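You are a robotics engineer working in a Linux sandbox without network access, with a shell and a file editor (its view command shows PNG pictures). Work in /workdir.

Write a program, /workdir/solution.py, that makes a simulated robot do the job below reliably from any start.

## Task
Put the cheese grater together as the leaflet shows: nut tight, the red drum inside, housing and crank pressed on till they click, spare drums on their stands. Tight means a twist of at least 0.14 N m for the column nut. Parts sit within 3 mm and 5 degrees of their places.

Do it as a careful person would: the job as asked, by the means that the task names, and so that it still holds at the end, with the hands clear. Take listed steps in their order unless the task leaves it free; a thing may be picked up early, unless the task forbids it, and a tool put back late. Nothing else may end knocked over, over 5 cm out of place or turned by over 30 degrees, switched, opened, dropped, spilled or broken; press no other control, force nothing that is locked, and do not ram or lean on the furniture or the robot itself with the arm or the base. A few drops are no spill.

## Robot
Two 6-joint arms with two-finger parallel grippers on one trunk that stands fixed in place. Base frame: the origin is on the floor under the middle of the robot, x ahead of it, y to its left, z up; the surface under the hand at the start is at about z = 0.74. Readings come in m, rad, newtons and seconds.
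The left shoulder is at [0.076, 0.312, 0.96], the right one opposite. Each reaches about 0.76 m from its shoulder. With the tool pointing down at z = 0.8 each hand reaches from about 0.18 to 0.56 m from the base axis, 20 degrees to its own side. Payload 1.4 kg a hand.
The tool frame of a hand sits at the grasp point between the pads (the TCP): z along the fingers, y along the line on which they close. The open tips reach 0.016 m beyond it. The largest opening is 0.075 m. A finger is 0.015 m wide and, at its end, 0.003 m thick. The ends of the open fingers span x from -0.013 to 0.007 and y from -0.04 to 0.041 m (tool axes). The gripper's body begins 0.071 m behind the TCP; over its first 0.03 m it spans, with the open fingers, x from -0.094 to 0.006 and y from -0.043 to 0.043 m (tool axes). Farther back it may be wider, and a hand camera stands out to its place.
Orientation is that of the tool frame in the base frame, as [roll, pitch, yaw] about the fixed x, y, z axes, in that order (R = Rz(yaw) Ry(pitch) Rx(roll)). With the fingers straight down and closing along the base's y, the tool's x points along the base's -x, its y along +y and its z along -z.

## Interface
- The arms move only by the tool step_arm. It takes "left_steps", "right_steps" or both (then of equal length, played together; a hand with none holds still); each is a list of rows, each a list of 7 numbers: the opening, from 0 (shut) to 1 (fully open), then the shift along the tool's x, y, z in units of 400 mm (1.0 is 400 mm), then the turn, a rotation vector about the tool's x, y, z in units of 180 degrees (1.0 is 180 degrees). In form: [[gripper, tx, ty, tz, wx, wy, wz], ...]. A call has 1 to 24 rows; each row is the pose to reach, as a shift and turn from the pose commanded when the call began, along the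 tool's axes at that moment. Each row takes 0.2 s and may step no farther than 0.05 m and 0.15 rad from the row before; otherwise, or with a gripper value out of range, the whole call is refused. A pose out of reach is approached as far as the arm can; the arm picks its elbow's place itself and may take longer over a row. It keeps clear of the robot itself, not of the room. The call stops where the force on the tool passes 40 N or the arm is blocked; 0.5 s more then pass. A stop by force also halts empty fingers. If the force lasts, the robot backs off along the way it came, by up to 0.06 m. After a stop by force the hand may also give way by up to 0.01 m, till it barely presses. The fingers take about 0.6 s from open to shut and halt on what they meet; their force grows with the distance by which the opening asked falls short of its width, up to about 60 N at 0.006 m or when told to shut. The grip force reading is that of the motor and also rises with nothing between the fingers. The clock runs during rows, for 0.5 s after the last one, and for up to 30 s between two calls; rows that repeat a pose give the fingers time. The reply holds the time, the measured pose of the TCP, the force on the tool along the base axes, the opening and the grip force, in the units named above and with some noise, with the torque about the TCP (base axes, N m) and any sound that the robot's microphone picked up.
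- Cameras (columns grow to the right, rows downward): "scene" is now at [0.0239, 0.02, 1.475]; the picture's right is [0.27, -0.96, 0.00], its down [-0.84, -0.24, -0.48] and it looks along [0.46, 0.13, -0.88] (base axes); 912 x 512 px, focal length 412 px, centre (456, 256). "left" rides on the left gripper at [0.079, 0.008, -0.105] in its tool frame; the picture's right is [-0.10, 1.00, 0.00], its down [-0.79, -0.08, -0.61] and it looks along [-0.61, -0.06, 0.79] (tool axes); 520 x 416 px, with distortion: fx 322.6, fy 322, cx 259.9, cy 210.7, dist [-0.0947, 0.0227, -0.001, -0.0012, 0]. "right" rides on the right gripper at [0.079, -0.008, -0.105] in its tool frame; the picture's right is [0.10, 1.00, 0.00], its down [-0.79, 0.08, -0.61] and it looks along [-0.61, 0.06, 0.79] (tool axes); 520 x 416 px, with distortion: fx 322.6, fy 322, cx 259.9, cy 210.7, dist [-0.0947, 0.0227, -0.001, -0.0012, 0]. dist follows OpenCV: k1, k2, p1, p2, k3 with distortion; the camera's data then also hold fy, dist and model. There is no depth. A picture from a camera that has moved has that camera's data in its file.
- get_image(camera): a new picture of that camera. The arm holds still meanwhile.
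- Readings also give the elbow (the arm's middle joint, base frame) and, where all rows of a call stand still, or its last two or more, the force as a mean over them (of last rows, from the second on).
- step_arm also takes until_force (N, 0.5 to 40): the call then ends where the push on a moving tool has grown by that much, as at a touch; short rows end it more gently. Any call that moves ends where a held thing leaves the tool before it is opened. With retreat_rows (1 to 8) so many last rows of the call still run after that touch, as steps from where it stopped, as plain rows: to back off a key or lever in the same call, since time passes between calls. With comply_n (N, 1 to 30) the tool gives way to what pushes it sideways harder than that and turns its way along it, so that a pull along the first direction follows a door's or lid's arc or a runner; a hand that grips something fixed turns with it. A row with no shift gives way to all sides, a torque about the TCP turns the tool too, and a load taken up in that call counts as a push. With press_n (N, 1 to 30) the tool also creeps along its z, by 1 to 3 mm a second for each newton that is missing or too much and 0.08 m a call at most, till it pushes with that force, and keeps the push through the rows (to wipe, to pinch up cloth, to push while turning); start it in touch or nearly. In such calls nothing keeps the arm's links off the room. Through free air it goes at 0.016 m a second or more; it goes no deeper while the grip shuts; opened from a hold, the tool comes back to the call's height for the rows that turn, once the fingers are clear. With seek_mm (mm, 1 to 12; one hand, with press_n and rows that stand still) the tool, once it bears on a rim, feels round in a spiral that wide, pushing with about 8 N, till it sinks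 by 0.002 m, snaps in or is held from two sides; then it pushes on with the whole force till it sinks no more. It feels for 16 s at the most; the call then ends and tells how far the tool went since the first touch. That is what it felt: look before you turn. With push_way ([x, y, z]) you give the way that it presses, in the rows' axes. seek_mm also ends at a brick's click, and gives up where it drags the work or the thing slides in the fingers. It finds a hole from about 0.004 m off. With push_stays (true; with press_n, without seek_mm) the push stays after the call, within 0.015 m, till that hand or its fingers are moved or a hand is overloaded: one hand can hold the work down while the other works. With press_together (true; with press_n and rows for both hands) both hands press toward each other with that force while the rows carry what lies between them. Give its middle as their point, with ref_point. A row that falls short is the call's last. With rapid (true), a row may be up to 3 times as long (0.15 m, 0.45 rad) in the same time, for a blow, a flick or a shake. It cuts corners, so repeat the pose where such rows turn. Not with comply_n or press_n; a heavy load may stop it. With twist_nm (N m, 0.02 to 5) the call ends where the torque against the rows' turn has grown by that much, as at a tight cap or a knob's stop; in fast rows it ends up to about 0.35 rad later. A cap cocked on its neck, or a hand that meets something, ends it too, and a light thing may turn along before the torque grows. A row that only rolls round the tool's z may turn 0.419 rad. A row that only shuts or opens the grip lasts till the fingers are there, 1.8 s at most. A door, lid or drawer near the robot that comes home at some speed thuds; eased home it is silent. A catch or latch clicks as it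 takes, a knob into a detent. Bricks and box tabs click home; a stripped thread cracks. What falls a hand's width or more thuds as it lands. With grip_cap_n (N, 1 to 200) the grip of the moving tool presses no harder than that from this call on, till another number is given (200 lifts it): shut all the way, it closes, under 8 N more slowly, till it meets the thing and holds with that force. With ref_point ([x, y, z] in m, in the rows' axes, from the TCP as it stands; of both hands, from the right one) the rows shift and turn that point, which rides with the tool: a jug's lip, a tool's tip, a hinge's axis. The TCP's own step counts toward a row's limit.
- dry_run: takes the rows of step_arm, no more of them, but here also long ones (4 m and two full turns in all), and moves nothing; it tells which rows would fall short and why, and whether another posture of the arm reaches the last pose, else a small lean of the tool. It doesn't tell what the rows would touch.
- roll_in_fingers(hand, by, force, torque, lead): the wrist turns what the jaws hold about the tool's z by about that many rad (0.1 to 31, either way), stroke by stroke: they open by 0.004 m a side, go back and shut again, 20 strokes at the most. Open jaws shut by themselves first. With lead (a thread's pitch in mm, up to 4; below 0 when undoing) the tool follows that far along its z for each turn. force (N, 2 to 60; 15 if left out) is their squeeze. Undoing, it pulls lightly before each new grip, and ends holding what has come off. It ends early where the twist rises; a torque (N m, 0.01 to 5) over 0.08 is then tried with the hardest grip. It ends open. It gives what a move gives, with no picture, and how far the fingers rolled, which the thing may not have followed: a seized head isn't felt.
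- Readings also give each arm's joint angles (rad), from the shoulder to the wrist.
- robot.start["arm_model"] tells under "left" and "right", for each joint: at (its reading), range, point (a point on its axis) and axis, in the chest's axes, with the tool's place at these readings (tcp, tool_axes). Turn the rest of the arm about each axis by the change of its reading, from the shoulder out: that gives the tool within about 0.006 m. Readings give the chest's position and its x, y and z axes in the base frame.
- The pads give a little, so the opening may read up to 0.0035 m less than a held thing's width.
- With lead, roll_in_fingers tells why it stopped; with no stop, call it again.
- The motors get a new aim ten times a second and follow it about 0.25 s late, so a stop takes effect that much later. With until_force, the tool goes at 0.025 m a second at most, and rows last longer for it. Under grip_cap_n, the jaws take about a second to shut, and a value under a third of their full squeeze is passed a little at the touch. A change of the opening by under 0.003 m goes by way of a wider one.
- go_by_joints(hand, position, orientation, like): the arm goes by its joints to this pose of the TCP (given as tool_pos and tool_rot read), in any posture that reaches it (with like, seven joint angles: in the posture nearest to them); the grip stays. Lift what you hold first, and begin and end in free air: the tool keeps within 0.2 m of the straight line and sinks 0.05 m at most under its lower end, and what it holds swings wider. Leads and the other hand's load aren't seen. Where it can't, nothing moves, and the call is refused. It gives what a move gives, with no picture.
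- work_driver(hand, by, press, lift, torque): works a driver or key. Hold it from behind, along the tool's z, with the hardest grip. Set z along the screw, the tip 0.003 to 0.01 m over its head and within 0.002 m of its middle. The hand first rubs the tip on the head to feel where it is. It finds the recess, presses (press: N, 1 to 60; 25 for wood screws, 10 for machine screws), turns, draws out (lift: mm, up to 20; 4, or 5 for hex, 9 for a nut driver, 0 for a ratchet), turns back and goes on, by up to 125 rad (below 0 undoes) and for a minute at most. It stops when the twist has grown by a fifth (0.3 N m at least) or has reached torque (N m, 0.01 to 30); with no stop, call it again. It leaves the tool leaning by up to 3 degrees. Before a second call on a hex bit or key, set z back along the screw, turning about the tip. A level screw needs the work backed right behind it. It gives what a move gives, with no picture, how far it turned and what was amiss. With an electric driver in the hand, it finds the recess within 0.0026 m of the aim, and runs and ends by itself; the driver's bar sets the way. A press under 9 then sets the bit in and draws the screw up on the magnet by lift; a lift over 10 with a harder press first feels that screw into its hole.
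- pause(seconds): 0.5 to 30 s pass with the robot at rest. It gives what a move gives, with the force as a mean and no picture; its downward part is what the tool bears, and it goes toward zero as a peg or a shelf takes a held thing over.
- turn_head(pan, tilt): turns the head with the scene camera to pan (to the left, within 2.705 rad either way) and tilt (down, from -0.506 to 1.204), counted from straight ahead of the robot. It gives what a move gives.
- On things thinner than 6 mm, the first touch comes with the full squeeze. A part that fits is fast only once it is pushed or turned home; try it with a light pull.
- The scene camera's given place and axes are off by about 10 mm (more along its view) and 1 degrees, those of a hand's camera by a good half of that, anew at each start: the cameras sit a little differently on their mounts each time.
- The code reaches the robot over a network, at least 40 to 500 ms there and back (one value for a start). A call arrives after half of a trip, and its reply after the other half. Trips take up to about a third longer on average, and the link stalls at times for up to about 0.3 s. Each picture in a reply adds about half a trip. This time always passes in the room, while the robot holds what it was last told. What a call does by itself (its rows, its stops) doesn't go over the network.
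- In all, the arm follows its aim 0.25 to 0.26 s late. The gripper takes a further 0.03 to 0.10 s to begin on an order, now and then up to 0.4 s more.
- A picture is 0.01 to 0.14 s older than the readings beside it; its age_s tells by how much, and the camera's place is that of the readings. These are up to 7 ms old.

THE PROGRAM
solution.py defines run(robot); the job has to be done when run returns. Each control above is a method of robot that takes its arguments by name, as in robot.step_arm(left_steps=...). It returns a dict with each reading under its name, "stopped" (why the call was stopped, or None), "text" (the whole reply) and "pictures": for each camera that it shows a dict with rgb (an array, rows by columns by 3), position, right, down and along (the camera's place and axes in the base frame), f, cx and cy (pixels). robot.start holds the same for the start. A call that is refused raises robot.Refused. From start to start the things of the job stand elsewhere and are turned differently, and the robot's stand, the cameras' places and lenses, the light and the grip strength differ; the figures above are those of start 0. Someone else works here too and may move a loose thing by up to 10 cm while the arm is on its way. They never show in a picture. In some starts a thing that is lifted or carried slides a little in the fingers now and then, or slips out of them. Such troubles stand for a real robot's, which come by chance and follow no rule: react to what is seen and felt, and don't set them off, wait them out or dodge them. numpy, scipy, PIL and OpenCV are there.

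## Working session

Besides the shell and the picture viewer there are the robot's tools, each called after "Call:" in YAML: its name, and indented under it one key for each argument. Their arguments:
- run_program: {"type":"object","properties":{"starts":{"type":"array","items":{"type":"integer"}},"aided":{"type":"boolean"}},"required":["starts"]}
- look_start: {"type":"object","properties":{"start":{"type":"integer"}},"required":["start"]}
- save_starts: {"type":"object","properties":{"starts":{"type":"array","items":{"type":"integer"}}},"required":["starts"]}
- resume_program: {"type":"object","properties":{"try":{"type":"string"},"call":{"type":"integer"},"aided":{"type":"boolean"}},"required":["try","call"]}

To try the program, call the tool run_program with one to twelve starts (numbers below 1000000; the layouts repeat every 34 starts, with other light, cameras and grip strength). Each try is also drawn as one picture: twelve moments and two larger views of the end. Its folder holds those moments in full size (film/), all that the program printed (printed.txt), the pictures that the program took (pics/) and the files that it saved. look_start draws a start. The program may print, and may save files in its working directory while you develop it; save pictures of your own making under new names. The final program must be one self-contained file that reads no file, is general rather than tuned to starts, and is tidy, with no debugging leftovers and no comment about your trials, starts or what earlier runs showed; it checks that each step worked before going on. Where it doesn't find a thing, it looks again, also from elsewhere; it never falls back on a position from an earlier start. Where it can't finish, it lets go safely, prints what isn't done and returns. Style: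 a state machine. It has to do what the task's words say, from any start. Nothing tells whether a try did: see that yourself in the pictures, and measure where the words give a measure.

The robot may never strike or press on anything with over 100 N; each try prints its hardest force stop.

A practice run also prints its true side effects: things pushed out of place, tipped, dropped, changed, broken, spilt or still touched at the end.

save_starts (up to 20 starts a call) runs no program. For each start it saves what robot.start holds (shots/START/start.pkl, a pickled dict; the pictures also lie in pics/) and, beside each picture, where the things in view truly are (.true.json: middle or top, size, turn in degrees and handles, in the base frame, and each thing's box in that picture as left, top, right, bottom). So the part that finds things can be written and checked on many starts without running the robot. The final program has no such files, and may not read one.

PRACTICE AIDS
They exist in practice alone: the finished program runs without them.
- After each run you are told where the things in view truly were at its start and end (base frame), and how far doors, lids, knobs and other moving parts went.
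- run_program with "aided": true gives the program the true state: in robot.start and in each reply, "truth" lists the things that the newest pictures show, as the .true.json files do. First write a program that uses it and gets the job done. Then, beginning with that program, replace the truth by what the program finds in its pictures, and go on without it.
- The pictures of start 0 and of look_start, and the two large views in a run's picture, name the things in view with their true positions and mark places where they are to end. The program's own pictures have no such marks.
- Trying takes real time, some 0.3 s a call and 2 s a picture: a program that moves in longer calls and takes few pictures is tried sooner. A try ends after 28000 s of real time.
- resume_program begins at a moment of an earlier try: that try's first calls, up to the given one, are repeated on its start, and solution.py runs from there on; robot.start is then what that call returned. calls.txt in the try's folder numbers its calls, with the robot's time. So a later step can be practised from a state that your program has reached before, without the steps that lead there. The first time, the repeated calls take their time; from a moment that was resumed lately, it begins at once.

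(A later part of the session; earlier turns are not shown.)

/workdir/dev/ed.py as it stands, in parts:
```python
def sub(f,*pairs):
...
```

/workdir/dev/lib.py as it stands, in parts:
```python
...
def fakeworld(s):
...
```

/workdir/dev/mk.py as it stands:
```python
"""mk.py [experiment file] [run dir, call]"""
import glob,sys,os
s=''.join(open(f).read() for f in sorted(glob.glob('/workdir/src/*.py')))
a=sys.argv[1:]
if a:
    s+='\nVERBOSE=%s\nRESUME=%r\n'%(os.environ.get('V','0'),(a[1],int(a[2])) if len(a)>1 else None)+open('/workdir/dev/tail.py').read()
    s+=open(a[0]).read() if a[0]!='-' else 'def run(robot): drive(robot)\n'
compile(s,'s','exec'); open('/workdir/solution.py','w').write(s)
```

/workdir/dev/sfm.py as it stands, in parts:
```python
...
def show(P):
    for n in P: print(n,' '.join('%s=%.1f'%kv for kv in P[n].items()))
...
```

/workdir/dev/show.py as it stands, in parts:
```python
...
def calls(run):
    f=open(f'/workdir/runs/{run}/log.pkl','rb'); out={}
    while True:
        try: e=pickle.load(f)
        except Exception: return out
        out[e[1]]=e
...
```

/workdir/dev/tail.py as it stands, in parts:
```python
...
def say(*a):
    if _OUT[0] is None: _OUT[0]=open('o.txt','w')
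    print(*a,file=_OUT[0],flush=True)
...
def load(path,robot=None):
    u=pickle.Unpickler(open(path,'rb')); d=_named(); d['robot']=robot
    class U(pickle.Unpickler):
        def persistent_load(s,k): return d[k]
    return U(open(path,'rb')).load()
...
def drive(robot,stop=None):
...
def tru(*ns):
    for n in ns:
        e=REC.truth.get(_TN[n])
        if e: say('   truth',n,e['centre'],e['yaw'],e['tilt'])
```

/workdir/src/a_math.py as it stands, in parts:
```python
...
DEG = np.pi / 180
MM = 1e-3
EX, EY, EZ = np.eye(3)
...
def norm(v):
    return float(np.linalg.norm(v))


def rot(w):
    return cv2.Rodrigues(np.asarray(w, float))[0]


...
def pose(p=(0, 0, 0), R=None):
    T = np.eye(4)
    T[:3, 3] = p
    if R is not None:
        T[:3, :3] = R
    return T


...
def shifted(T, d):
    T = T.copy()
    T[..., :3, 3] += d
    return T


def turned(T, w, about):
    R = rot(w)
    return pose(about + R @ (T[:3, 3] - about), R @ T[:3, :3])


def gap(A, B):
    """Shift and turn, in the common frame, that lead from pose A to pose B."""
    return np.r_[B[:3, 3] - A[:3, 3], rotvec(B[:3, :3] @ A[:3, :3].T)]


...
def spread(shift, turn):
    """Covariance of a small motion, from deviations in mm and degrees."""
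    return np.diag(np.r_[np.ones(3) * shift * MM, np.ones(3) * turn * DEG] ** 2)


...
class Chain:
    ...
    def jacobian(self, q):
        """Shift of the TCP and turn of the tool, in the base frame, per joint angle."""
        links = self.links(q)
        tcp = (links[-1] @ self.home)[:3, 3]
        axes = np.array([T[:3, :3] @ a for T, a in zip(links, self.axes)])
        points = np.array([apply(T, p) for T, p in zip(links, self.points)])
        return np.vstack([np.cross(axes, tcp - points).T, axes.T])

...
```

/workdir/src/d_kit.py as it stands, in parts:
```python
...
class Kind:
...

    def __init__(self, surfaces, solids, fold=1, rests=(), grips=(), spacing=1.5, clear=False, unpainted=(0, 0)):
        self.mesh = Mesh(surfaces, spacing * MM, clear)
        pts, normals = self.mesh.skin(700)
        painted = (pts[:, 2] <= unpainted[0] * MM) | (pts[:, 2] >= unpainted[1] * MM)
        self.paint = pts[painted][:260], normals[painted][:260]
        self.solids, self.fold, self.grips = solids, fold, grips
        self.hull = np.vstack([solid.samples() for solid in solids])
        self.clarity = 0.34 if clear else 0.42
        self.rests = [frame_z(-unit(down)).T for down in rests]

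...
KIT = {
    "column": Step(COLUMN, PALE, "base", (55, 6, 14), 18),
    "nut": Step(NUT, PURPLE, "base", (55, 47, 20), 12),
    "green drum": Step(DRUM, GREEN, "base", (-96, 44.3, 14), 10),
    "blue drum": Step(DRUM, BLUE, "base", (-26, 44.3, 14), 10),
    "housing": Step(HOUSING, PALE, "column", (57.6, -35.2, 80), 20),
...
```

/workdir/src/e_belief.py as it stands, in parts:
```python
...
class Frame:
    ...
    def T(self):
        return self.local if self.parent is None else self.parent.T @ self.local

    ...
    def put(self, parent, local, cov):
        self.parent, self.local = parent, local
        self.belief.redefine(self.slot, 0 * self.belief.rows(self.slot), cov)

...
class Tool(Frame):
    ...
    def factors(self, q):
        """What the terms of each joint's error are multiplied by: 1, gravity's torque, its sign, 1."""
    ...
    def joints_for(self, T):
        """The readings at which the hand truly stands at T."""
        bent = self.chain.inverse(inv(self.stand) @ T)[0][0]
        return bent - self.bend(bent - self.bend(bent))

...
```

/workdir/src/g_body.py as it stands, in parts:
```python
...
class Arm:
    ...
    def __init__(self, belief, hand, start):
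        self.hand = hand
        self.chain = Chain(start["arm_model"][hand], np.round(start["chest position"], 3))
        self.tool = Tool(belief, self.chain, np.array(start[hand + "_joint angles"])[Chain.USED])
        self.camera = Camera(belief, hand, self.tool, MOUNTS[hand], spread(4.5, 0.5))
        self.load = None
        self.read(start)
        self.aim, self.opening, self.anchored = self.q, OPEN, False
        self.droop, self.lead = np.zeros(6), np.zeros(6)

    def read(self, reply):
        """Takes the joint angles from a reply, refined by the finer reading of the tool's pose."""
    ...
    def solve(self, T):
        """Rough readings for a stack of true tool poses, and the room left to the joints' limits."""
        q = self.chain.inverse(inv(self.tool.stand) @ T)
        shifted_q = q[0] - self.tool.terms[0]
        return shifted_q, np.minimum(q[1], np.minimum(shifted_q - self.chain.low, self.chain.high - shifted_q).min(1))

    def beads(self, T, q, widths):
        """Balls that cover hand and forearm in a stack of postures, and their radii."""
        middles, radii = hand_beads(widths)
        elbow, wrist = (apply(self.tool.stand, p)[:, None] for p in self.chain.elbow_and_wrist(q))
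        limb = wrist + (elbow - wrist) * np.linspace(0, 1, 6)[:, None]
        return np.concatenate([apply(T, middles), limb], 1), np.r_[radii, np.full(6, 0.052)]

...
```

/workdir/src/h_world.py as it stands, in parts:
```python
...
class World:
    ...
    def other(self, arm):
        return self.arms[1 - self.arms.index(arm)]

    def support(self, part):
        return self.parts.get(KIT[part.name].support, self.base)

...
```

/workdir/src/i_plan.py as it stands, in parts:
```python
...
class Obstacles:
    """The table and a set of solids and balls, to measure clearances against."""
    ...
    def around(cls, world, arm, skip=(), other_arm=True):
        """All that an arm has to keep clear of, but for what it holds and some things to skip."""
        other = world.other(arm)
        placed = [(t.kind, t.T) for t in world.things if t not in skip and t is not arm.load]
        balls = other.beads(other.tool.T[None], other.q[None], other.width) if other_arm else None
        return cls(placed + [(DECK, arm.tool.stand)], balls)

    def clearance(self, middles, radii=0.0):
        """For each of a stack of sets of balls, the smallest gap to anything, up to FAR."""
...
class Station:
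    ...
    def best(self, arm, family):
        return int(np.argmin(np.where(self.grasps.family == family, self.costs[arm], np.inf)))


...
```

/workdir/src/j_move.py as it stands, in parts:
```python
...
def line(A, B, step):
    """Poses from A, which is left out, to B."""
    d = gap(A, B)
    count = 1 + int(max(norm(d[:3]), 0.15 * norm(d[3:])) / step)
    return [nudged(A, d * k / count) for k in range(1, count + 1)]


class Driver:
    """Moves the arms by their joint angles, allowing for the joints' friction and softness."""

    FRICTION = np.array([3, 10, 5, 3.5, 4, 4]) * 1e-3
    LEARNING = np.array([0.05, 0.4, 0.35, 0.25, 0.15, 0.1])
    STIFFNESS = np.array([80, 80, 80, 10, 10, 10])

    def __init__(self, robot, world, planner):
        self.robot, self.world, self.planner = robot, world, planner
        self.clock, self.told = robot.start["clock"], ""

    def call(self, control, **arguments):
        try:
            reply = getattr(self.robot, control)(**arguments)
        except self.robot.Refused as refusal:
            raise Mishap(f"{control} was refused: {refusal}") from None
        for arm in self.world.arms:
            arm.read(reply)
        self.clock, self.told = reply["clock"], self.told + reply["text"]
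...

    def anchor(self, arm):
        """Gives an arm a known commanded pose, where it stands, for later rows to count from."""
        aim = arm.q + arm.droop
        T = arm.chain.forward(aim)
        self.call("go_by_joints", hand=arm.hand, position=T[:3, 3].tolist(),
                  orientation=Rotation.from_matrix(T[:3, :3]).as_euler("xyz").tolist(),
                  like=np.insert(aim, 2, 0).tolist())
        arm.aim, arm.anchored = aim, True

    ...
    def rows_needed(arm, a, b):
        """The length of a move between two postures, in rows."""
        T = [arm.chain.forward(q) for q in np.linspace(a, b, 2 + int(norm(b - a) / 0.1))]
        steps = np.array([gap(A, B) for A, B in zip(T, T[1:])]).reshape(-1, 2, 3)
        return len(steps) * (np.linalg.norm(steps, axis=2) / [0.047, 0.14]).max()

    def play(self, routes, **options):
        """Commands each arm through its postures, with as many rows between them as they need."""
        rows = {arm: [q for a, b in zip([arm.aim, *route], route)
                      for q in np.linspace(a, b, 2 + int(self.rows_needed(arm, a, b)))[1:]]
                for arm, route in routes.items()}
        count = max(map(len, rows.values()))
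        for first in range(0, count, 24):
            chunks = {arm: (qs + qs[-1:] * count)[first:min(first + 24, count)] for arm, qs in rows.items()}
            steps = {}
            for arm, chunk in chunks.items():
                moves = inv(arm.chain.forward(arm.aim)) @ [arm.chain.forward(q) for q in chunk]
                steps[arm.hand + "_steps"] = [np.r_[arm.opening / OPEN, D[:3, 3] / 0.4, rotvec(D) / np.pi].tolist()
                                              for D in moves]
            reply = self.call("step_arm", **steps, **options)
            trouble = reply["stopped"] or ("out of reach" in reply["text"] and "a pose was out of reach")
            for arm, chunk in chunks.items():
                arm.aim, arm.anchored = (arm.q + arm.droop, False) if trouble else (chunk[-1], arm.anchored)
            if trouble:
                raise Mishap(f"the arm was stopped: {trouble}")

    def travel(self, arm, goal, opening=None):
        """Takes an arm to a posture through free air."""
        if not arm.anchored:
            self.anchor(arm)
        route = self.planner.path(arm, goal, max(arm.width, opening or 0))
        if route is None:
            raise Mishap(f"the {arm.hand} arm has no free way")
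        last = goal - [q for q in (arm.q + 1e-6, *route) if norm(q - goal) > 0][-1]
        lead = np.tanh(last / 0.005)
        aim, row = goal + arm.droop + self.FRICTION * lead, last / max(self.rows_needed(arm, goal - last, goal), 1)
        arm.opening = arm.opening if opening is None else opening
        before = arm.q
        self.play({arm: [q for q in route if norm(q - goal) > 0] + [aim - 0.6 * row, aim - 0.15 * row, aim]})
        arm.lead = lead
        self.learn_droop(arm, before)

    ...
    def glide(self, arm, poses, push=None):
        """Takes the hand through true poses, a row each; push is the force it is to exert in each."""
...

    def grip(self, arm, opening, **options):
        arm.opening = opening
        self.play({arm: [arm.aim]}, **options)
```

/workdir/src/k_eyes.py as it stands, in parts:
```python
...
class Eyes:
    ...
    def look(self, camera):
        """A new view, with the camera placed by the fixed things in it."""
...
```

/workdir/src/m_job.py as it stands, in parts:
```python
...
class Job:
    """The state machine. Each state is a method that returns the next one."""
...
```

```bash
cd /workdir; cat dev/e3.py dev/show.py dev/lib.py dev/ed.py dev/t12.py; ls runs shots | head -80; nproc; cat runs/014_start20/o.txt | tail -40
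```

```text
def fit(self):
    j=self.joint; o=self.world.other(j.arm); p=self.part
    def both_():
        self.fitter.see_load(j.arm); self.fitter.see_load(j.arm,self.eyes.look(o.camera)); st(j,'seen'); tru(p.name)
    if p.name=='column':
        j.enter(); j.enter(); j.enter()
        j.advance(0,3); st(j,'in'); self.fitter.see_load(j.arm); st(j,'seen'); tru(p.name)
        self.fitter.let_go(j.arm); self.world.track(self.eyes.look(j.arm.camera),p,[spread(3,3)],pose(p.middle)); st(j,'left'); tru(p.name)
        p.ride_on(j.support); p.seated=True
        return self.choose
    j.align(); st(j,'aligned'); j.watch(); st(j,'watched'); tru('nut')
    for k in range(3):
        j.align(); st(j,'aligned'); j.advance(3*MM,step=3*MM); st(j,'dab'); both_()
    return self.fit2
def fit2(self): pass
Job.fit=fit; Job.fit2=fit2
def run(robot): drive(robot)
"""show.py run n n n : pictures with the belief (as of the next saved state) drawn in"""
exec(open('/workdir/dev/lib.py').read()); VERBOSE=0; exec(open('/workdir/dev/tail.py').read())
def calls(run):
    f=open(f'/workdir/runs/{run}/log.pkl','rb'); out={}
    while True:
        try: e=pickle.load(f)
        except Exception: return out
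        out[e[1]]=e
def rundir(r): return os.path.basename(sorted(glob.glob(f'/workdir/runs/{r}*'))[0])
def world_at(run,n,after=False):
    if not after: return load(f'/workdir/runs/{run}/w{n:03d}.pkl')
    fs=sorted((int(os.path.basename(f)[1:-4])+(.5 if '/s' in f[-10:] else 0),f) for f in glob.glob(f'/workdir/runs/{run}/[sw][0-9]*.pkl'))
    f=([f for k,f in fs if k>n] or [fs[-1][1]])[0]; o=load(f); return o if isinstance(o,World) else o[0].world
if __name__=='__main__' and len(sys.argv)>2 and sys.argv[0].endswith('show.py'):
    run=rundir(sys.argv[1]); L=calls(run); ims=[]
    for a in sys.argv[2:]:
        raw=a.endswith('r'); n=int(a.rstrip('r')); c=L[n][2]['camera']; p=L[n][3]['pictures'][c]
        f=f'/workdir/runs/{run}/a{n:03d}.pkl'; W=load(f) if os.path.exists(f) else world_at(run,n)
        cam={x.name:x for x in [W.head]+[a.camera for a in W.arms]}[c]; v=W.view(cam,p)
        im=draw(W,v,1.7 if len(sys.argv)>3 else 2.4,things=[W.leaflet] if raw else None)
        if c=='scene' and len(sys.argv)>3: im=im[150:721,333:1217]
        ims.append(im)
    grid(ims,min(2,len(ims)))
def at(run,n,after=False):
    run=rundir(run); L=_LC.setdefault(run,None) or _LC.__setitem__(run,calls(run)) or _LC[run]
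    W=load(f'/workdir/runs/{run}/{"a" if after else "w"}{n:03d}.pkl'); c=L[n][2]['camera']; cam={x.name:x for x in [W.head]+[a.camera for a in W.arms]}[c]
    tr=L[n][3].get('truth') or []; tr=tr['things'] if isinstance(tr,dict) else tr
    return W,W.view(cam,L[n][3]['pictures'][c]),{t['name']:t for t in tr}
_LC={}
def zoom(W,v,p,r=60,sc=6,things=None,gamma=.6):
    im=draw(W,v,sc,things,gamma); im=cv2.copyMakeBorder(im,r*sc,r*sc,r*sc,r*sc,0); u=np.clip(v.pixel(p),0,v.size-1).astype(int)*sc
    return im[u[1]:u[1]+2*r*sc,u[0]:u[0]+2*r*sc]
import glob,os,pickle,sys,time,json
for f in sorted(glob.glob('/workdir/src/*.py')): exec(compile(open(f).read(),f,'exec'))
np.set_printoptions(precision=2,suppress=True,linewidth=200)
def Z(x,y,z,a): return pose([x,y,z],rot(EZ*a*DEG))
TN={'base':'grater base','board':'grater board','column':'grater column','nut':'column nut','green drum':'fine drum','blue drum':'medium drum','red drum':'coarse drum','housing':'grater housing','crank':'grater crank','chute':'feed chute','pusher':'food pusher','cup':'catch cup'}
KN=dict(zip(TN,[BASE,BOARD,COLUMN,NUT,DRUM,DRUM,DRUM,HOUSING,CRANK,CHUTE,PUSHER,CUP]))
def truths(s):
    T={}
    for c in ['scene','left','right']:
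        for t in json.load(open(f'/workdir/shots/{s}/pics/000_{c}.true.json'))['things']: T[t['name']]=t
    c=T['coarse drum']['centre']
    T.setdefault('grater base',dict(centre=[c[0]+.145,c[1]-.22,.768],yaw=-90,tilt=0,size=[.26,.16,.032]))
    T.setdefault('grater board',dict(centre=[c[0]+.09,c[1]-.22,.759],yaw=-90,tilt=0,size=[.86,.33,.038]))
    return T
def truepose(n,t):
    if n=='red drum': return pose(t['centre'],rot(EX*np.pi/2))@pose([0,0,-.0495])
    if n=='crank': return pose(t['centre'],rot(EX*np.pi/2))@pose([-.0275,0,-.028])
    if t['tilt']>1: return None
    return Z(*t['centre'],t['yaw'])@pose([0,0,-t['size'][2]/2])
def grid(ims,cols,out='/workdir/v/a.png'):
    ims=list(ims)
    while len(ims)%cols: ims.append(ims[0]*0)
    cv2.imwrite(out,np.vstack([np.hstack(ims[i:i+cols]) for i in range(0,len(ims),cols)]))
def draw(W,v,sc=2,things=None,gamma=.75):
    im=cv2.resize(v.rgb[...,::-1],None,fx=sc,fy=sc,interpolation=cv2.INTER_CUBIC); im=(255*(im/255.)**gamma).astype(np.uint8)
    for t in things or W.things:
        A=inv(v.T)@t.T; c=Contour(v,t.kind,A,W.screens(v.camera,t))
        if c.count:
            for u in c.pixels(A)[0]: cv2.circle(im,tuple(np.round(((u+.5)*sc-.5)*16).astype(int)),12,(255,255,0),-1,cv2.LINE_AA,4)
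    return im
def err(th,t):
    e=(th.middle-t['centre'])*1e3; tilt=np.arccos(np.clip(th.T[2,2],-1,1))/DEG-t['tilt']; f=th.kind.fold
    yaw=wrap((np.arctan2(th.T[1,0],th.T[0,0])-t['yaw']*DEG)*f)/f/DEG if f and t['tilt']<30 else 0
    return np.r_[e,tilt,yaw]
def fakeworld(s):
    d=pickle.load(open(f'/workdir/shots/{s}/start.pkl','rb')); T=truths(s); W=World(d)
    for a in W.arms: a.q=REST.copy(); a.tool.follow(a.q)
    for t in [W.base,W.board,*W.parts.values()]:
        e=T.get(TN[t.name])
        if e is None: continue
        P=truepose(t.name,e)
        if P is None:
            R=min(t.kind.rests,key=lambda R:abs(np.arccos(R[2,2])/DEG-e['tilt'])); P=t.kind.laid(rot(EZ*e['yaw']*DEG)@R,np.array(e['centre']),e['foot_top_z'][0] if e['tilt']>30 else .752)
        t.put(None,P,spread(0,0)); t.known=True
    W.leaflet.put(None,W.base.T@pose([0,.14,-.012]),spread(0,0)); W.leaflet.known=True
    return W
def sub(f,*pairs):
    f=f if '/' in f else __import__('glob').glob(f'/workdir/src/{f}_*.py')[0]
    s=open(f).read()
    for a,b in zip(pairs[::2],pairs[1::2]):
        if isinstance(a,tuple):
            i=s.index(a[0]); j=s.index(a[1],i+1) if a[1] else len(s); s=s[:i]+b+s[j:]
        else:
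            assert a in s,(f,a)
            s=s.replace(a,b)
    open(f,'w').write(s)
exec(open('dev/lib.py').read())
print({n:len(GRASPS[k[0]].G) for n,k in KIT.items()})
LIFT={'column':(0,0,30),'nut':(0,0,24),'green drum':(0,0,20),'blue drum':(0,0,20),'housing':(0,0,30),'red drum':(-100,0,0),'crank':(25,0,0),'chute':(0,0,20),'pusher':(0,0,70),'cup':(0,0,14)}
for s in eval(sys.argv[1]):
    W=fakeworld(s); P=Planner(W); o=''; t0=time.time()
        G=W.base.T@p.seat; o+=' |'+n[:3]
        for k in range(4):
            if not p.known: break
            seats=[Station(p,G@pose(R=rot(EZ*a*DEG)),W.base.T[:3,:3]@LIFT[n]*MM,True) for a in (range(0,360,20) if n=='crank' else [0])]
            t=P.transfer(p,seats)
            if t is None: o+=' FAIL'; break
            tl=lambda T: np.arccos(-T[2,2])/DEG
            o+=' %s%.0f>%.0f(%.1f)'%(t.arm.hand[0],tl(p.T@t.grasp),tl(t.goal@t.grasp),t.cost)
            p.put(None,t.goal,spread(0,0))
            if t.seat: break
        p.put(None,G,spread(0,0)); p.known=True
    print(s,o,'%.0fs'%(time.time()-t0),flush=True)
runs:
002_start1
004_start4
005_start4
006_start4
007_start4
009_start30
009_start8
009_start9
010_start4
011_start4
012_start4
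013_start4
014_start10
014_start20
014_start29
014_start3

shots:
0
1
10
11
12
13
14
15
16
17
18
19
2
20
21
22
23
24
25
26
27
28
29
3
30
31
32
33
34
35
36
37
38
39
4
5
6
7
8
9
2
     nut True q0.83 n79 s4 d[ 0.  -0.1 -1.   1.2 -0.3  0.6] err [-5.2 -2.3  0.7] tilt 0.9/1
== #63 t=117 real=206 cpu=34 fit nut
  #65 pic right
     nut True q0.84 n79 s2 d[ 0.1  0.  -0.6  0.3  0.1  0.4] err [-5.1 -1.4  1.1] tilt 0.4/1
   > aligned #65 h 18.1 [-0.2 -0.3 18.1] [ 0.4 -0.  -0.4] F [-1.7, -1.2, 0.4] M [0.01, 0.03, 0.04] w 0.0266
  #68 pic left
     nut True q0.72 n41 s7 d[-0.5 -0.5  0.5 -0.1  0.3  0.2] err [-6.  -2.2  0.3] tilt 0.2/1
   > watched #68 h 17.3 [ 0.   0.  17.3] [ 0.  -0.2 -0.2] F [-2.0, -1.5, 0.5] M [0.05, 0.03, 0.0] w 0.0266
   truth nut [0.499, -0.093, 0.798] 3.0 1
  #69 pic right
     nut True q0.84 n78 s2 d[ 0.1  0.1 -0.5  0.2  0.5 -0.3] err [-5.9 -2.   0.7] tilt 0.5/1
   > aligned #69 h 17.7 [ 0.   0.3 17.7] [ 0.3 -0.3  0.3] F [-2.0, -1.5, 0.5] M [0.05, 0.03, 0.0] w 0.0266
   > dab #70 h 7.3 [ 1.1 -0.1  7.3] [ 0.3 -0.  -0. ] F [1.2, 0.7, 2.6] M [-0.11, 0.18, 0.01] w 0.0266
  #71 pic right
     nut True q0.83 n78 s4 d[ 0.  -0.2 -0.7  1.1 -0.1  0.4] err [-5.5 -1.8  1.6] tilt 1.3/0
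  #72 pic left
     nut True q0.82 n40 s9 d[-0.1 -0.8  0.4 -0.2  0.3  0.3] err [-5.4 -2.2  1. ] tilt 0.8/0
   > seen #72 h 7.0 [0.5 0.3 7. ] [ 0.8  0.3 -0.5] F [1.2, 0.7, 2.6] M [-0.11, 0.18, 0.01] w 0.0266
   truth nut [0.499, -0.093, 0.787] 3.0 0
  #75 pic right
     nut True q0.85 n76 s1 d[ 0.1  0.  -0.5  0.5  0.1 -0. ] err [-5.4 -1.7  1.6] tilt 0.7/0
   > aligned #75 h 17.6 [ 0.5 -0.3 17.6] [ 0.6  0.2 -0.2] F [0.7, 0.0, -1.0] M [0.04, -0.03, -0.04] w 0.0266
   > dab #76 h 10.0 [ 1.2  0.2 10. ] [ 0.1 -0.3 -0. ] F [-0.5, -1.0, 1.0] M [-0.01, 0.07, 0.02] w 0.0266
  #77 pic right
     nut True q0.85 n76 s1 d[ 0.  -0.1 -0.5  0.5  0.1 -0.1] err [-6.  -2.1  1.4] tilt 0.6/1
  #78 pic left
     nut True q0.88 n41 s4 d[-0.5 -0.6  0.3 -0.3  0.3  0.3] err [-6.1 -2.1  0.8] tilt 0.2/1
   > seen #78 h 9.8 [0.8 0.4 9.8] [ 0.1 -0.2  0.1] F [-0.5, -1.0, 1.0] M [-0.01, 0.07, 0.02] w 0.0266
   truth nut [0.5, -0.093, 0.79] 3.0 1
  #81 pic right
     nut True q0.86 n76 s1 d[ 0.   0.3 -0.4  0.3  0.1  0. ] err [-5.5 -2.   1.8] tilt 0.3/1
   > aligned #81 h 16.8 [-0.6 -0.5 16.8] [ 0.2  0.2 -0.2] F [-4.6, -1.1, -1.7] M [-0.02, -0.07, 0.0] w 0.0266
   > dab #82 h 7.5 [0.2 0.4 7.5] [ 0.1 -0.1  0. ] F [-6.8, -3.2, 0.1] M [0.19, -0.1, -0.01] w 0.0266
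  #83 pic right
     nut True q0.83 n77 s3 d[ 0.  -0.2 -0.5  1.2  0.1  0.1] err [-5.7 -1.8  1.9] tilt 1.2/0
  #84 pic left
     nut True q0.82 n40 s3 d[ 0.2 -0.8  0.6 -1.3  1.6  0.6] err [-5.3 -2.3  1.3] tilt 1.1/0
   > seen #84 h 7.3 [0.6 0.1 7.3] [-1.   0.4  0. ] F [-6.8, -3.2, 0.1] M [0.19, -0.1, -0.01] w 0.0266
   truth nut [0.499, -0.093, 0.787] 3.0 0
== #84 t=143 real=274 cpu=39 fit2 nut
```

View /workdir/start0/pics/000_scene.png

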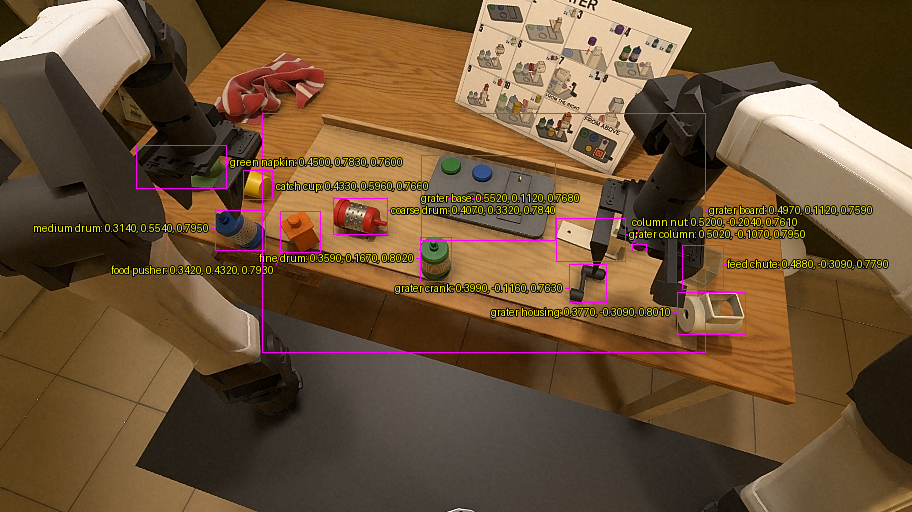

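```bash
cd /workdir; python3 dev/show.py 014_start20 83 84; cat > /tmp/a.py <<'E'
exec(open('/workdir/dev/show.py').read())
job,_=load('/workdir/runs/014_start20/s084.pkl'); a=job.joint.arm
print(a.tool.T, a.q, a.load.local, a.chain.low, a.chain.high, np.arccos(-a.tool.T[2,2])/DEG, a.tool.terms*1e3, a.droop*1e3)
L=calls('014_start20'); print(L[82][3]['text']); print([t for t in L[84][3]['truth'] if 'nut' in t['name']] if isinstance(L[84][3]['truth'],list) else L[84][3]['truth'])
E
python3 /tmp/a.py
```

```text
[[-0.4  0.9 -0.   0.5]
 [ 0.9  0.4 -0.  -0.1]
 [-0.  -0.  -1.   0.8]
 [ 0.   0.   0.   1. ]] [0.4 1.  1.1 1.1 1.6 1.5] [[-1.  -0.3 -0.  -0. ]
 [-0.3  1.   0.   0. ]
 [ 0.   0.  -1.   0. ]
 [ 0.   0.   0.   1. ]] [-2.6 -1.5  0.  -1.5  0.  -2.1] [3.  2.1 3.1 1.5 3.1 2.1] 1.1218226973319652 [[-6.6 -2.3 10.8 -7.6 22.2 16.2]
 [ 0.   0.3  2.4  6.4  3.8  3.9]
 [ 0.   1.   1.1  2.   1.7  1.7]
 [ 0.3 -0.1 -0.1  0.1 -0.7  1.9]] [ 0.9 -6.4 -8.8  4.6  2.   0.3]
clock: 142.9
left_tool_pos: [0.4969, 0.0607, 0.877]
left_tool_rot: [2.355, 0.449, 0.618]
left_ft_force: [-0.1, -0.1, 0.8]
left_wrist_torque: [0.02, 0.09, 0.04]
left_grip_width: 0.0751
left_gripper_force: 0.1
left_joint angles: [0.347, 0.492, 0.0, 1.854, 0.225, 0.857, -1.77]
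left_elbow: [0.196, 0.251, 1.1928]
right_tool_pos: [0.4964, -0.0882, 0.7991]
right_tool_rot: [3.13, -0.009, 2.023]
right_ft_force: [-6.8, -3.2, 0.1]
right_wrist_torque: [0.19, -0.1, -0.01]
right_grip_width: 0.0266
right_gripper_force: 56.8
right_joint angles: [0.358, 0.991, 0.0, 1.084, 1.056, 1.56, 1.477]
right_elbow: [0.2857, -0.2159, 1.1051]
right joints allow a turn about the tool's z of: [0.524, -3.665]
chest position: [-0.0001, 0.0, 0.9599]
chest axes: [[1.0, 0.0, 0.0], [0.0, 1.0, 0.0], [0.0, 0.0, 1.0]]
head pan, tilt: [0.0, 1.1]
[{'name': 'column nut', 'centre': [0.499, -0.093, 0.787], 'size': [0.028, 0.028, 0.018], 'yaw': 3.0, 'tilt': 0, 'foot_top_z': [0.778, 0.796]}]
```

View /workdir/v/a.png

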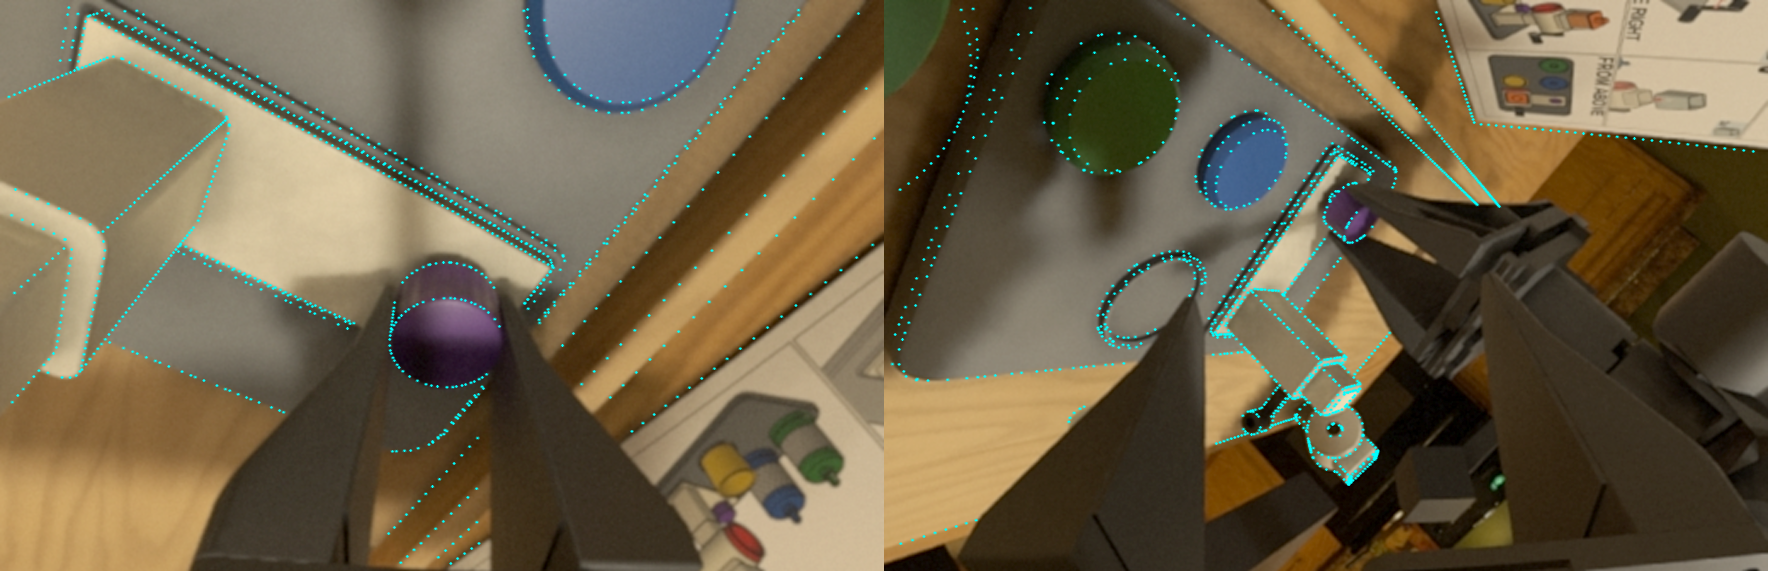

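```bash
cd /workdir; cat > dev/e4.py <<'E'
def fit2(self):
    j=self.joint; a=j.arm; d=self.driver; o=self.world.other(a); p=self.part
    def rep(tag):
        say('  >',tag,'t%.1f'%d.clock,'z %.1f'%(a.tool.T[2,3]*1e3),'lag',(a.aim-a.q)*1e3,'q6 %.2f'%a.q[5],'F',REC.last['right_ft_force'],'M',REC.last['right_wrist_torque'],'w',a.width,REC.last['right_gripper_force'])
    c=(j.support.T@j.goal)[:3,3]
    def turn(by,dz=0,push=None,n=None):
        T=a.tool.T; n=n or int(abs(by)/.13)+1
        d.glide(a,[shifted(turned(T,-EZ*by*k/n,c),dz*k/n*EZ) for k in range(1,n+1)],push)
    rep('start'); turn(-1.0,0,-3*EZ); rep('back'); self.eyes.look(a.camera); tru('nut')
    turn(1.45,0,-3*EZ); rep('fwd'); self.eyes.look(a.camera); tru('nut')
    for k in range(10):
        d.grip(a,.038); turn(-1.6); rep('open'); d.grip(a,0.); turn(1.6,-.4e-3); rep('fwd'); self.eyes.look(a.camera); tru('nut','base')
        if abs(REC.last['right_wrist_torque'][2])>.2: break
    return self.fit3
def fit3(self): pass
Job.fit2=fit2; Job.fit3=fit3
def run(robot): drive(robot)
E
python3 dev/mk.py dev/e4.py 014_start20 84
```

```text
(no output)
```

Call:
resume_program:
  try: "014_start20"
  call: 84
  aided: true

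```text
start 20: the program ran to its end; ended at 159 s after 8 calls; force stops 0; side effects: none; picture: runs/015_start20/film.png
truly, at the start (base frame, m): grater column middle [0.426, -0.228, 0.795], turned -104.0 degrees; coarse drum middle [0.307, 0.182, 0.784], turned 81.0 degrees; fine drum middle [0.513, 0.165, 0.802], turned 136.0 degrees; medium drum middle [0.52, 0.291, 0.802], turned 96.0 degrees; feed chute middle [0.304, -0.057, 0.779], turned -156.0 degrees; food pusher middle [0.264, 0.385, 0.793], turned -52.0 degrees; catch cup middle [0.349, 0.332, 0.778], turned -74.0 degrees; column nut middle [0.453, -0.415, 0.761], turned 82.0 degrees; grater housing middle [0.258, -0.374, 0.801], turned 54.0 degrees; grater crank middle [0.3, -0.266, 0.763], turned 0.0 degrees; grater board middle [0.397, -0.038, 0.759], turned -90.0 degrees; grater base middle [0.452, -0.038, 0.768], turned -90.0 degrees; green napkin middle [0.349, 0.633, 0.76], its own corners [[0.371, 0.618, 0.74], [0.333, 0.513, 0.741], [0.396, 0.593, 0.751], [0.332, 0.777, 0.741]], 18% lying open; grater leaflet middle [0.714, -0.066, 0.873], turned -96.0 degrees; red striped towel middle [0.605, 0.582, 0.759], its own corners [[0.579, 0.669, 0.753], [0.514, 0.549, 0.741], [0.592, 0.473, 0.742], [0.778, 0.622, 0.742]], 31% lying open
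truly, at the end (base frame, m): grater column middle [0.458, -0.093, 0.809], turned -90.0 degrees; coarse drum middle [0.307, 0.182, 0.784], turned 5.0 degrees; fine drum middle [0.513, 0.165, 0.802], turned 136.0 degrees; medium drum middle [0.52, 0.291, 0.802], turned 96.0 degrees; feed chute middle [0.304, -0.057, 0.779], turned -156.0 degrees; food pusher middle [0.264, 0.385, 0.793], turned -52.0 degrees; catch cup middle [0.349, 0.332, 0.778], turned -74.0 degrees; column nut middle [0.499, -0.092, 0.787], turned -111.0 degrees; grater housing middle [0.258, -0.374, 0.801], turned 54.0 degrees; grater crank middle [0.299, -0.266, 0.763], turned 0.0 degrees; grater base middle [0.452, -0.037, 0.768], turned -90.0 degrees; grater board middle [0.397, -0.038, 0.759], turned -90.0 degrees; grater leaflet middle [0.714, -0.066, 0.873], turned -96.0 degrees
                                  ~~~~^^^^^^^^^^^^
  File "solution.py", line 2009, in turn
    d.glide(a,[shifted(turned(T,-EZ*by*k/n,c),dz*k/n*EZ) for k in range(1,n+1)],push)
    ~~~~~~~^^^^^^^^^^^^^^^^^^^^^^^^^^^^^^^^^^^^^^^^^^^^^^^^^^^^^^^^^^^^^^^^^^^^^^^^^^
  File "solution.py", line 1642, in glide
    self.play({arm: route})
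    ~~~~~~~~~^^^^^^^^^^^^^^
  File "solution.py", line 1607, in play
    raise Mishap(f"the arm was stopped: {trouble}")
<run_path>.Mishap: the arm was stopped: stopped in row 10 (right hand): the held thing left the tool; the commanded pose is now the measured one
```

```bash
cd /workdir; cat $(ls -d runs/* | tail -1)/o.txt
```

```text
== #84 t=143 real=0 cpu=2 fit2 nut
  > start t142.9 z 799.5 lag [ 0.8  4.  -4.2 -4.9  3.6  0.4] q6 1.48 F [-4.8, -2.5, -0.3] M [0.07, -0.02, -0.02] w 0.0266 56.9
  > back t146.0 z 799.5 lag [ 14.1  17.6   6.5  25.6  -7.8 -55.7] q6 0.57 F [8.5, 2.5, 3.7] M [-0.21, 0.25, -0.48] w 0.0259 56.8
  #86 pic right
   truth nut [0.499, -0.093, 0.787] 6.0 0
  > fwd t149.7 z 799.0 lag [ 3.4 -2.2 11.2 -0.8  5.5  6.6] q6 1.98 F [-0.6, -0.2, 0.3] M [0.03, -0.2, 0.03] w 0.0255 56.7
  #88 pic right
   truth nut [0.499, -0.093, 0.787] -75.0 0
  > open t155.1 z 804.2 lag [  5.4  15.4 -14.8   8.4  -3.4  -0.7] q6 0.42 F [-7.4, -2.3, -0.6] M [0.0, -0.08, -0.03] w 0.0385 0.1
  #92 NOTE stopped in row 10 (right hand): the held thing left the tool; the commanded pose is now the measured one ['stopped in row 10 (right hand): the held thing left the tool; the commanded pose is now the measured one']
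Traceback (most recent call last):
  File "solution.py", line 1993, in drive
    state=job.step(state) if hasattr(job,'step') else state()
                                                      ~~~~~^^
  File "solution.py", line 2013, in fit2
    d.grip(a,.038); turn(-1.6); rep('open'); d.grip(a,0.); turn(1.6,-.4e-3); rep('fwd'); self.eyes.look(a.camera); tru('nut','base')
                                                           ~~~~^^^^^^^^^^^^
  File "solution.py", line 2009, in turn
    d.glide(a,[shifted(turned(T,-EZ*by*k/n,c),dz*k/n*EZ) for k in range(1,n+1)],push)
    ~~~~~~~^^^^^^^^^^^^^^^^^^^^^^^^^^^^^^^^^^^^^^^^^^^^^^^^^^^^^^^^^^^^^^^^^^^^^^^^^^
  File "solution.py", line 1642, in glide
    self.play({arm: route})
    ~~~~~~~~~^^^^^^^^^^^^^^
  File "solution.py", line 1607, in play
    raise Mishap(f"the arm was stopped: {trouble}")
<run_path>.Mishap: the arm was stopped: stopped in row 10 (right hand): the held thing left the tool; the commanded pose is now the measured one
```

```bash
cd /workdir; cat dev/fr.py; ls runs/014_start20 | head -30; ls runs/015_start20
```

```text
exec(open('dev/show.py').read())
def lags(run):
    L=calls(run); W=World(L[0][3]); out=[]; T={}
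    for n in sorted(L)[1:]:
        name,_,kw,r=L[n]
        if name=='get_image': continue
        if name=='go_by_joints': T[kw['hand']]=pose(kw['position'],Rotation.from_euler('xyz',kw['orientation']).as_matrix())
        for k,a in enumerate(W.arms):
            qp=a.q; a.read(r); rows=kw.get(a.hand+'_steps')
            if rows is None: continue
            P=[T[a.hand]]+[T[a.hand]@pose(np.array(x[1:4])*.4,rot(np.array(x[4:])*np.pi)) for x in rows]; T[a.hand]=P[-1]; Q=a.chain.inverse(np.array(P))[0]
            out.append([np.full(6,k),np.full(6,n),Q[-1]-a.q,a.q-qp,Q[-1]-Q[max(0,len(Q)-5)],a.tool.factors(a.q)[1],np.full(6,rows[-1][0]==0),np.full(6,len(rows))])
    return np.array(out)
if __name__=='__main__':
    ims=[]
    for run in sys.argv[1:]:
        D=lags(run)
        for j in (0,1,2,3,4):
            im=np.full((300,330,3),255,np.uint8); sc=[0,20,-30,-70,70][j]; o=[160,30,30,100,160][j]
            for g in range(-30,31,10): cv2.line(im,(0,150-g*4),(330,150-g*4),(0,0,0) if g==0 else (220,)*3)
            for d in D[:,:,j]:
                if abs(d[3])>.005 and abs(d[4])>.003 and d[3]*d[4]>0:
                    x=int(o+d[5]*sc) if j else int(d[1]*3); cv2.drawMarker(im,(x,int(150-d[2]*4000)),(0,0,255) if d[4]>0 else (255,0,0),[cv2.MARKER_SQUARE,cv2.MARKER_CROSS][int(d[6])],[4,8][int(d[0])])
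            cv2.rectangle(im,(0,0),(329,299),0); ims.append(im)
    grid(ims,5)
a005.pkl
a006.pkl
a010.pkl
a012.pkl
a014.pkl
a016.pkl
a019.pkl
a021.pkl
a023.pkl
a025.pkl
a026.pkl
a028.pkl
a030.pkl
a034.pkl
a036.pkl
a038.pkl
a043.pkl
a046.pkl
a049.pkl
a052.pkl
a053.pkl
a055.pkl
a057.pkl
a061.pkl
a063.pkl
a065.pkl
a068.pkl
a069.pkl
a071.pkl
a072.pkl
a086.pkl
a088.pkl
calls.txt
film
film.png
log.pkl
o.txt
pics
printed.txt
s084.pkl
solution.py
w086.pkl
w088.pkl
```

```bash
cd /workdir; python3 dev/fr.py 014_start20 014_start29 014_start3 014_start10
```

```text
(no output)
```

View /workdir/v/a.png

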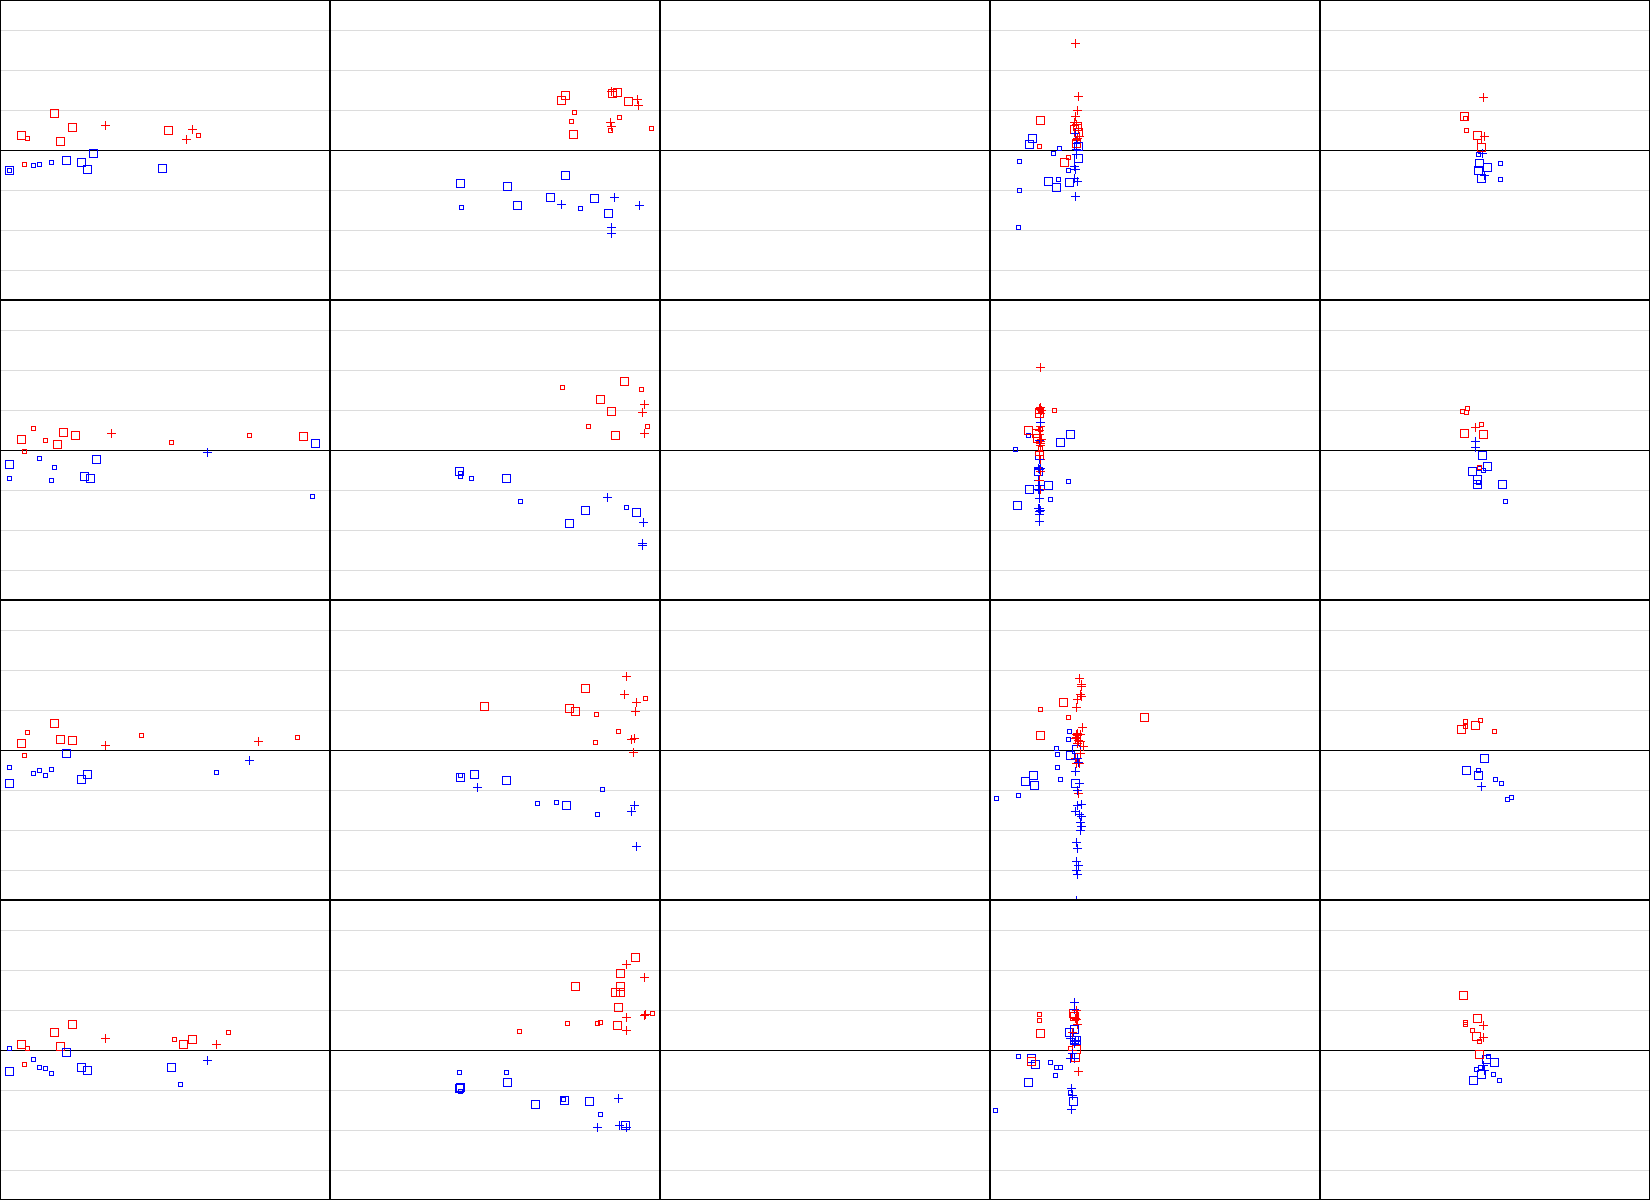

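```bash
cd /workdir; cat > /tmp/p.py <<'E'
exec(open('dev/ed.py').read())
sub('g','self.droop, self.lead = np.zeros(6), np.zeros(6)','self.drag, self.lead = np.zeros((2, 6)), np.zeros(6)')
sub('j',('    FRICTION =','    def __init__'),'''    STIFFNESS = np.array([80, 80, 80, 10, 10, 10])
    FRICTION, FRICTION_PER_LOAD = np.array([0.25, 0.2, 0.25, 0.04, 0.04, 0.04]), 0.066
    LEARNING = np.array([0.15, 0.35, 0.35, 0.2, 0.15, 0.1])
    PART_WEIGHT = 0.5

''',
'        aim = arm.q + arm.droop\n','        aim = self.aim_for(arm, arm.q, 0)\n',
'arm.aim, arm.anchored = (arm.q + arm.droop, False)','arm.aim, arm.anchored = (arm.q, False)',
'    def anchor(self, arm):','''    def aim_for(self, arm, q, lead, push=0.0):
        """The command that brings the joints to q when they move in the directions of lead."""
        friction = self.FRICTION + self.FRICTION_PER_LOAD * np.abs(arm.tool.factors(q)[1])
        force = push + self.PART_WEIGHT * EZ * (arm.load is not None)
        torque = lead * friction + arm.chain.jacobian(q)[:3].T @ force
        return q + torque / self.STIFFNESS + ((1 - lead) * arm.drag[0] + (1 + lead) * arm.drag[1]) / 2

    def anchor(self, arm):''',
('        lead = np.tanh(last','    def grip('),'''        arm.lead = np.tanh(last / 0.005)
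        aim, row = self.aim_for(arm, goal, arm.lead), last / max(self.rows_needed(arm, goal - last, goal), 1)
        arm.opening = arm.opening if opening is None else opening
        self.play({arm: [q for q in route if norm(q - goal) > 0] + [aim - 0.6 * row, aim - 0.15 * row, aim]})
        self.learn_drag(arm, goal, 0.4)

    def learn_drag(self, arm, goal, trust=1.0):
        """Learns from a free move how much more or less than expected each joint trails."""
        ways = np.maximum([-arm.lead, arm.lead], 0)
        arm.drag = arm.drag + ways * trust * self.LEARNING * (np.clip(goal - arm.q, -0.015, 0.015) - 0.1 * arm.drag)

    def aims(self, arm, poses, push=0.0):
        """Commands that take the hand through true poses, in each of which it is to exert a force."""
        route, q = [], arm.q
        for T, force in zip(poses, np.broadcast_to(push, (len(poses), 3))):
            target = arm.tool.joints_for(T)
            arm.lead = np.clip(arm.lead + (target - q) / 0.002, -1, 1)
            route.append(self.aim_for(arm, target, arm.lead, force))
            q = target
        return route

    def glide(self, arm, poses, push=0.0):
        self.play({arm: self.aims(arm, poses, push)})

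    def settle(self, arm, T, tolerance=1.5 * MM, step=15 * MM):
        """Takes the hand straight to a true pose in free air, and corrects it until it is there."""
        for _ in range(3):
            miss = gap(arm.tool.T, T)
            if max(norm(miss[:3]), 0.06 * norm(miss[3:])) < tolerance:
                break
            self.glide(arm, line(arm.tool.T, T, step))
            self.learn_drag(arm, arm.tool.joints_for(T))

''')
E
python3 /tmp/p.py
cat > /tmp/a.py <<'E'
exec(open('/workdir/dev/lib.py').read())
seen=set()
for s in range(34):
    W=fakeworld(s); key=tuple(np.round(W.base.T[:2,3],2))
    if key in seen: continue
    seen.add(key)
    for p in W.parts.values(): p.known=False
    c=W.parts['column']; c.put(None,W.base.T@KIT['column'].seat,spread(0,0)); c.known=True
    S=W.base.T@KIT['nut'].seat; o=''
    for a in W.arms:
        ob=Obstacles.around(W,a,other_arm=False); best=(0,)
        for lean in np.arange(-50,50.1,2.5):
            G=pose([0,0,.011],rot(EY*(180-lean)*DEG))@pose([.001,0,-.010])
            ps=np.arange(-270,270,4); T=np.array([S@pose(R=rot(EZ*p*DEG))@G for p in ps]); q,room=a.solve(T)
            cl=ob.clearance(*a.beads(T,q,.038))
            ok=(room>.03)&(cl>-.002); run=0
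            for k,v in enumerate(ok):
                run=run+1 if v else 0
                if min(run*4,100)-abs(lean)*.3>best[0]: best=(min(run*4,100)-abs(lean)*.3,run*4,lean,ps[k])
        o+=' %s %s'%(a.hand,np.array(best[1:]))
    print(s,np.array(key),o)
E
python3 /tmp/a.py
```

```text
0 [0.55 0.11]  left [ 84.  30. 106.] right [  24.   50. -194.]
1 [ 0.45 -0.09]  left [44.  47.5 34. ] right [ 100.    0. -174.]
3 [0.45 0.01]  left [100.   22.5  94. ] right [ 100.     7.5 -174. ]
4 [0.4  0.11]  left [100.   0.  50.] right [ 100.    12.5 -174. ]
6 [0.5  0.11]  left [100.   17.5 106. ] right [  52.   30. -210.]
7 [0.5  0.06]  left [100.   27.5 102. ] right [100.   27.5 170. ]
8 [ 0.4  -0.09]  left [88. 30. 82.] right [ 100.    0. -174.]
9 [0.6  0.01]  left [] right [  16.   50. -202.]
11 [ 0.55 -0.04]  left [16. 50. 34.] right [100.  30. 154.]
13 [0.55 0.01]  left [24.  47.5 34. ] right [ 72.  30. 150.]
16 [0.4  0.06]  left [100.    2.5  50. ] right [100.    2.5 106. ]
17 [0.5  0.01]  left [76. 30. 90.] right [100.  20. 162.]
20 [ 0.45 -0.04]  left [88. 30. 90.] right [100.   0.  94.]
25 [ 0.5  -0.04]  left [36.  47.5 34. ] right [100.   12.5 146. ]
27 [0.55 0.06]  left [32. 35. 98.] right [  32.   50. -186.]
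30 [0.45 0.11]  left [100.   5.  50.] right [100.  25. 174.]
31 [0.45 0.06]  left [100.   12.5  74. ] right [ 100.   15. -174.]
```

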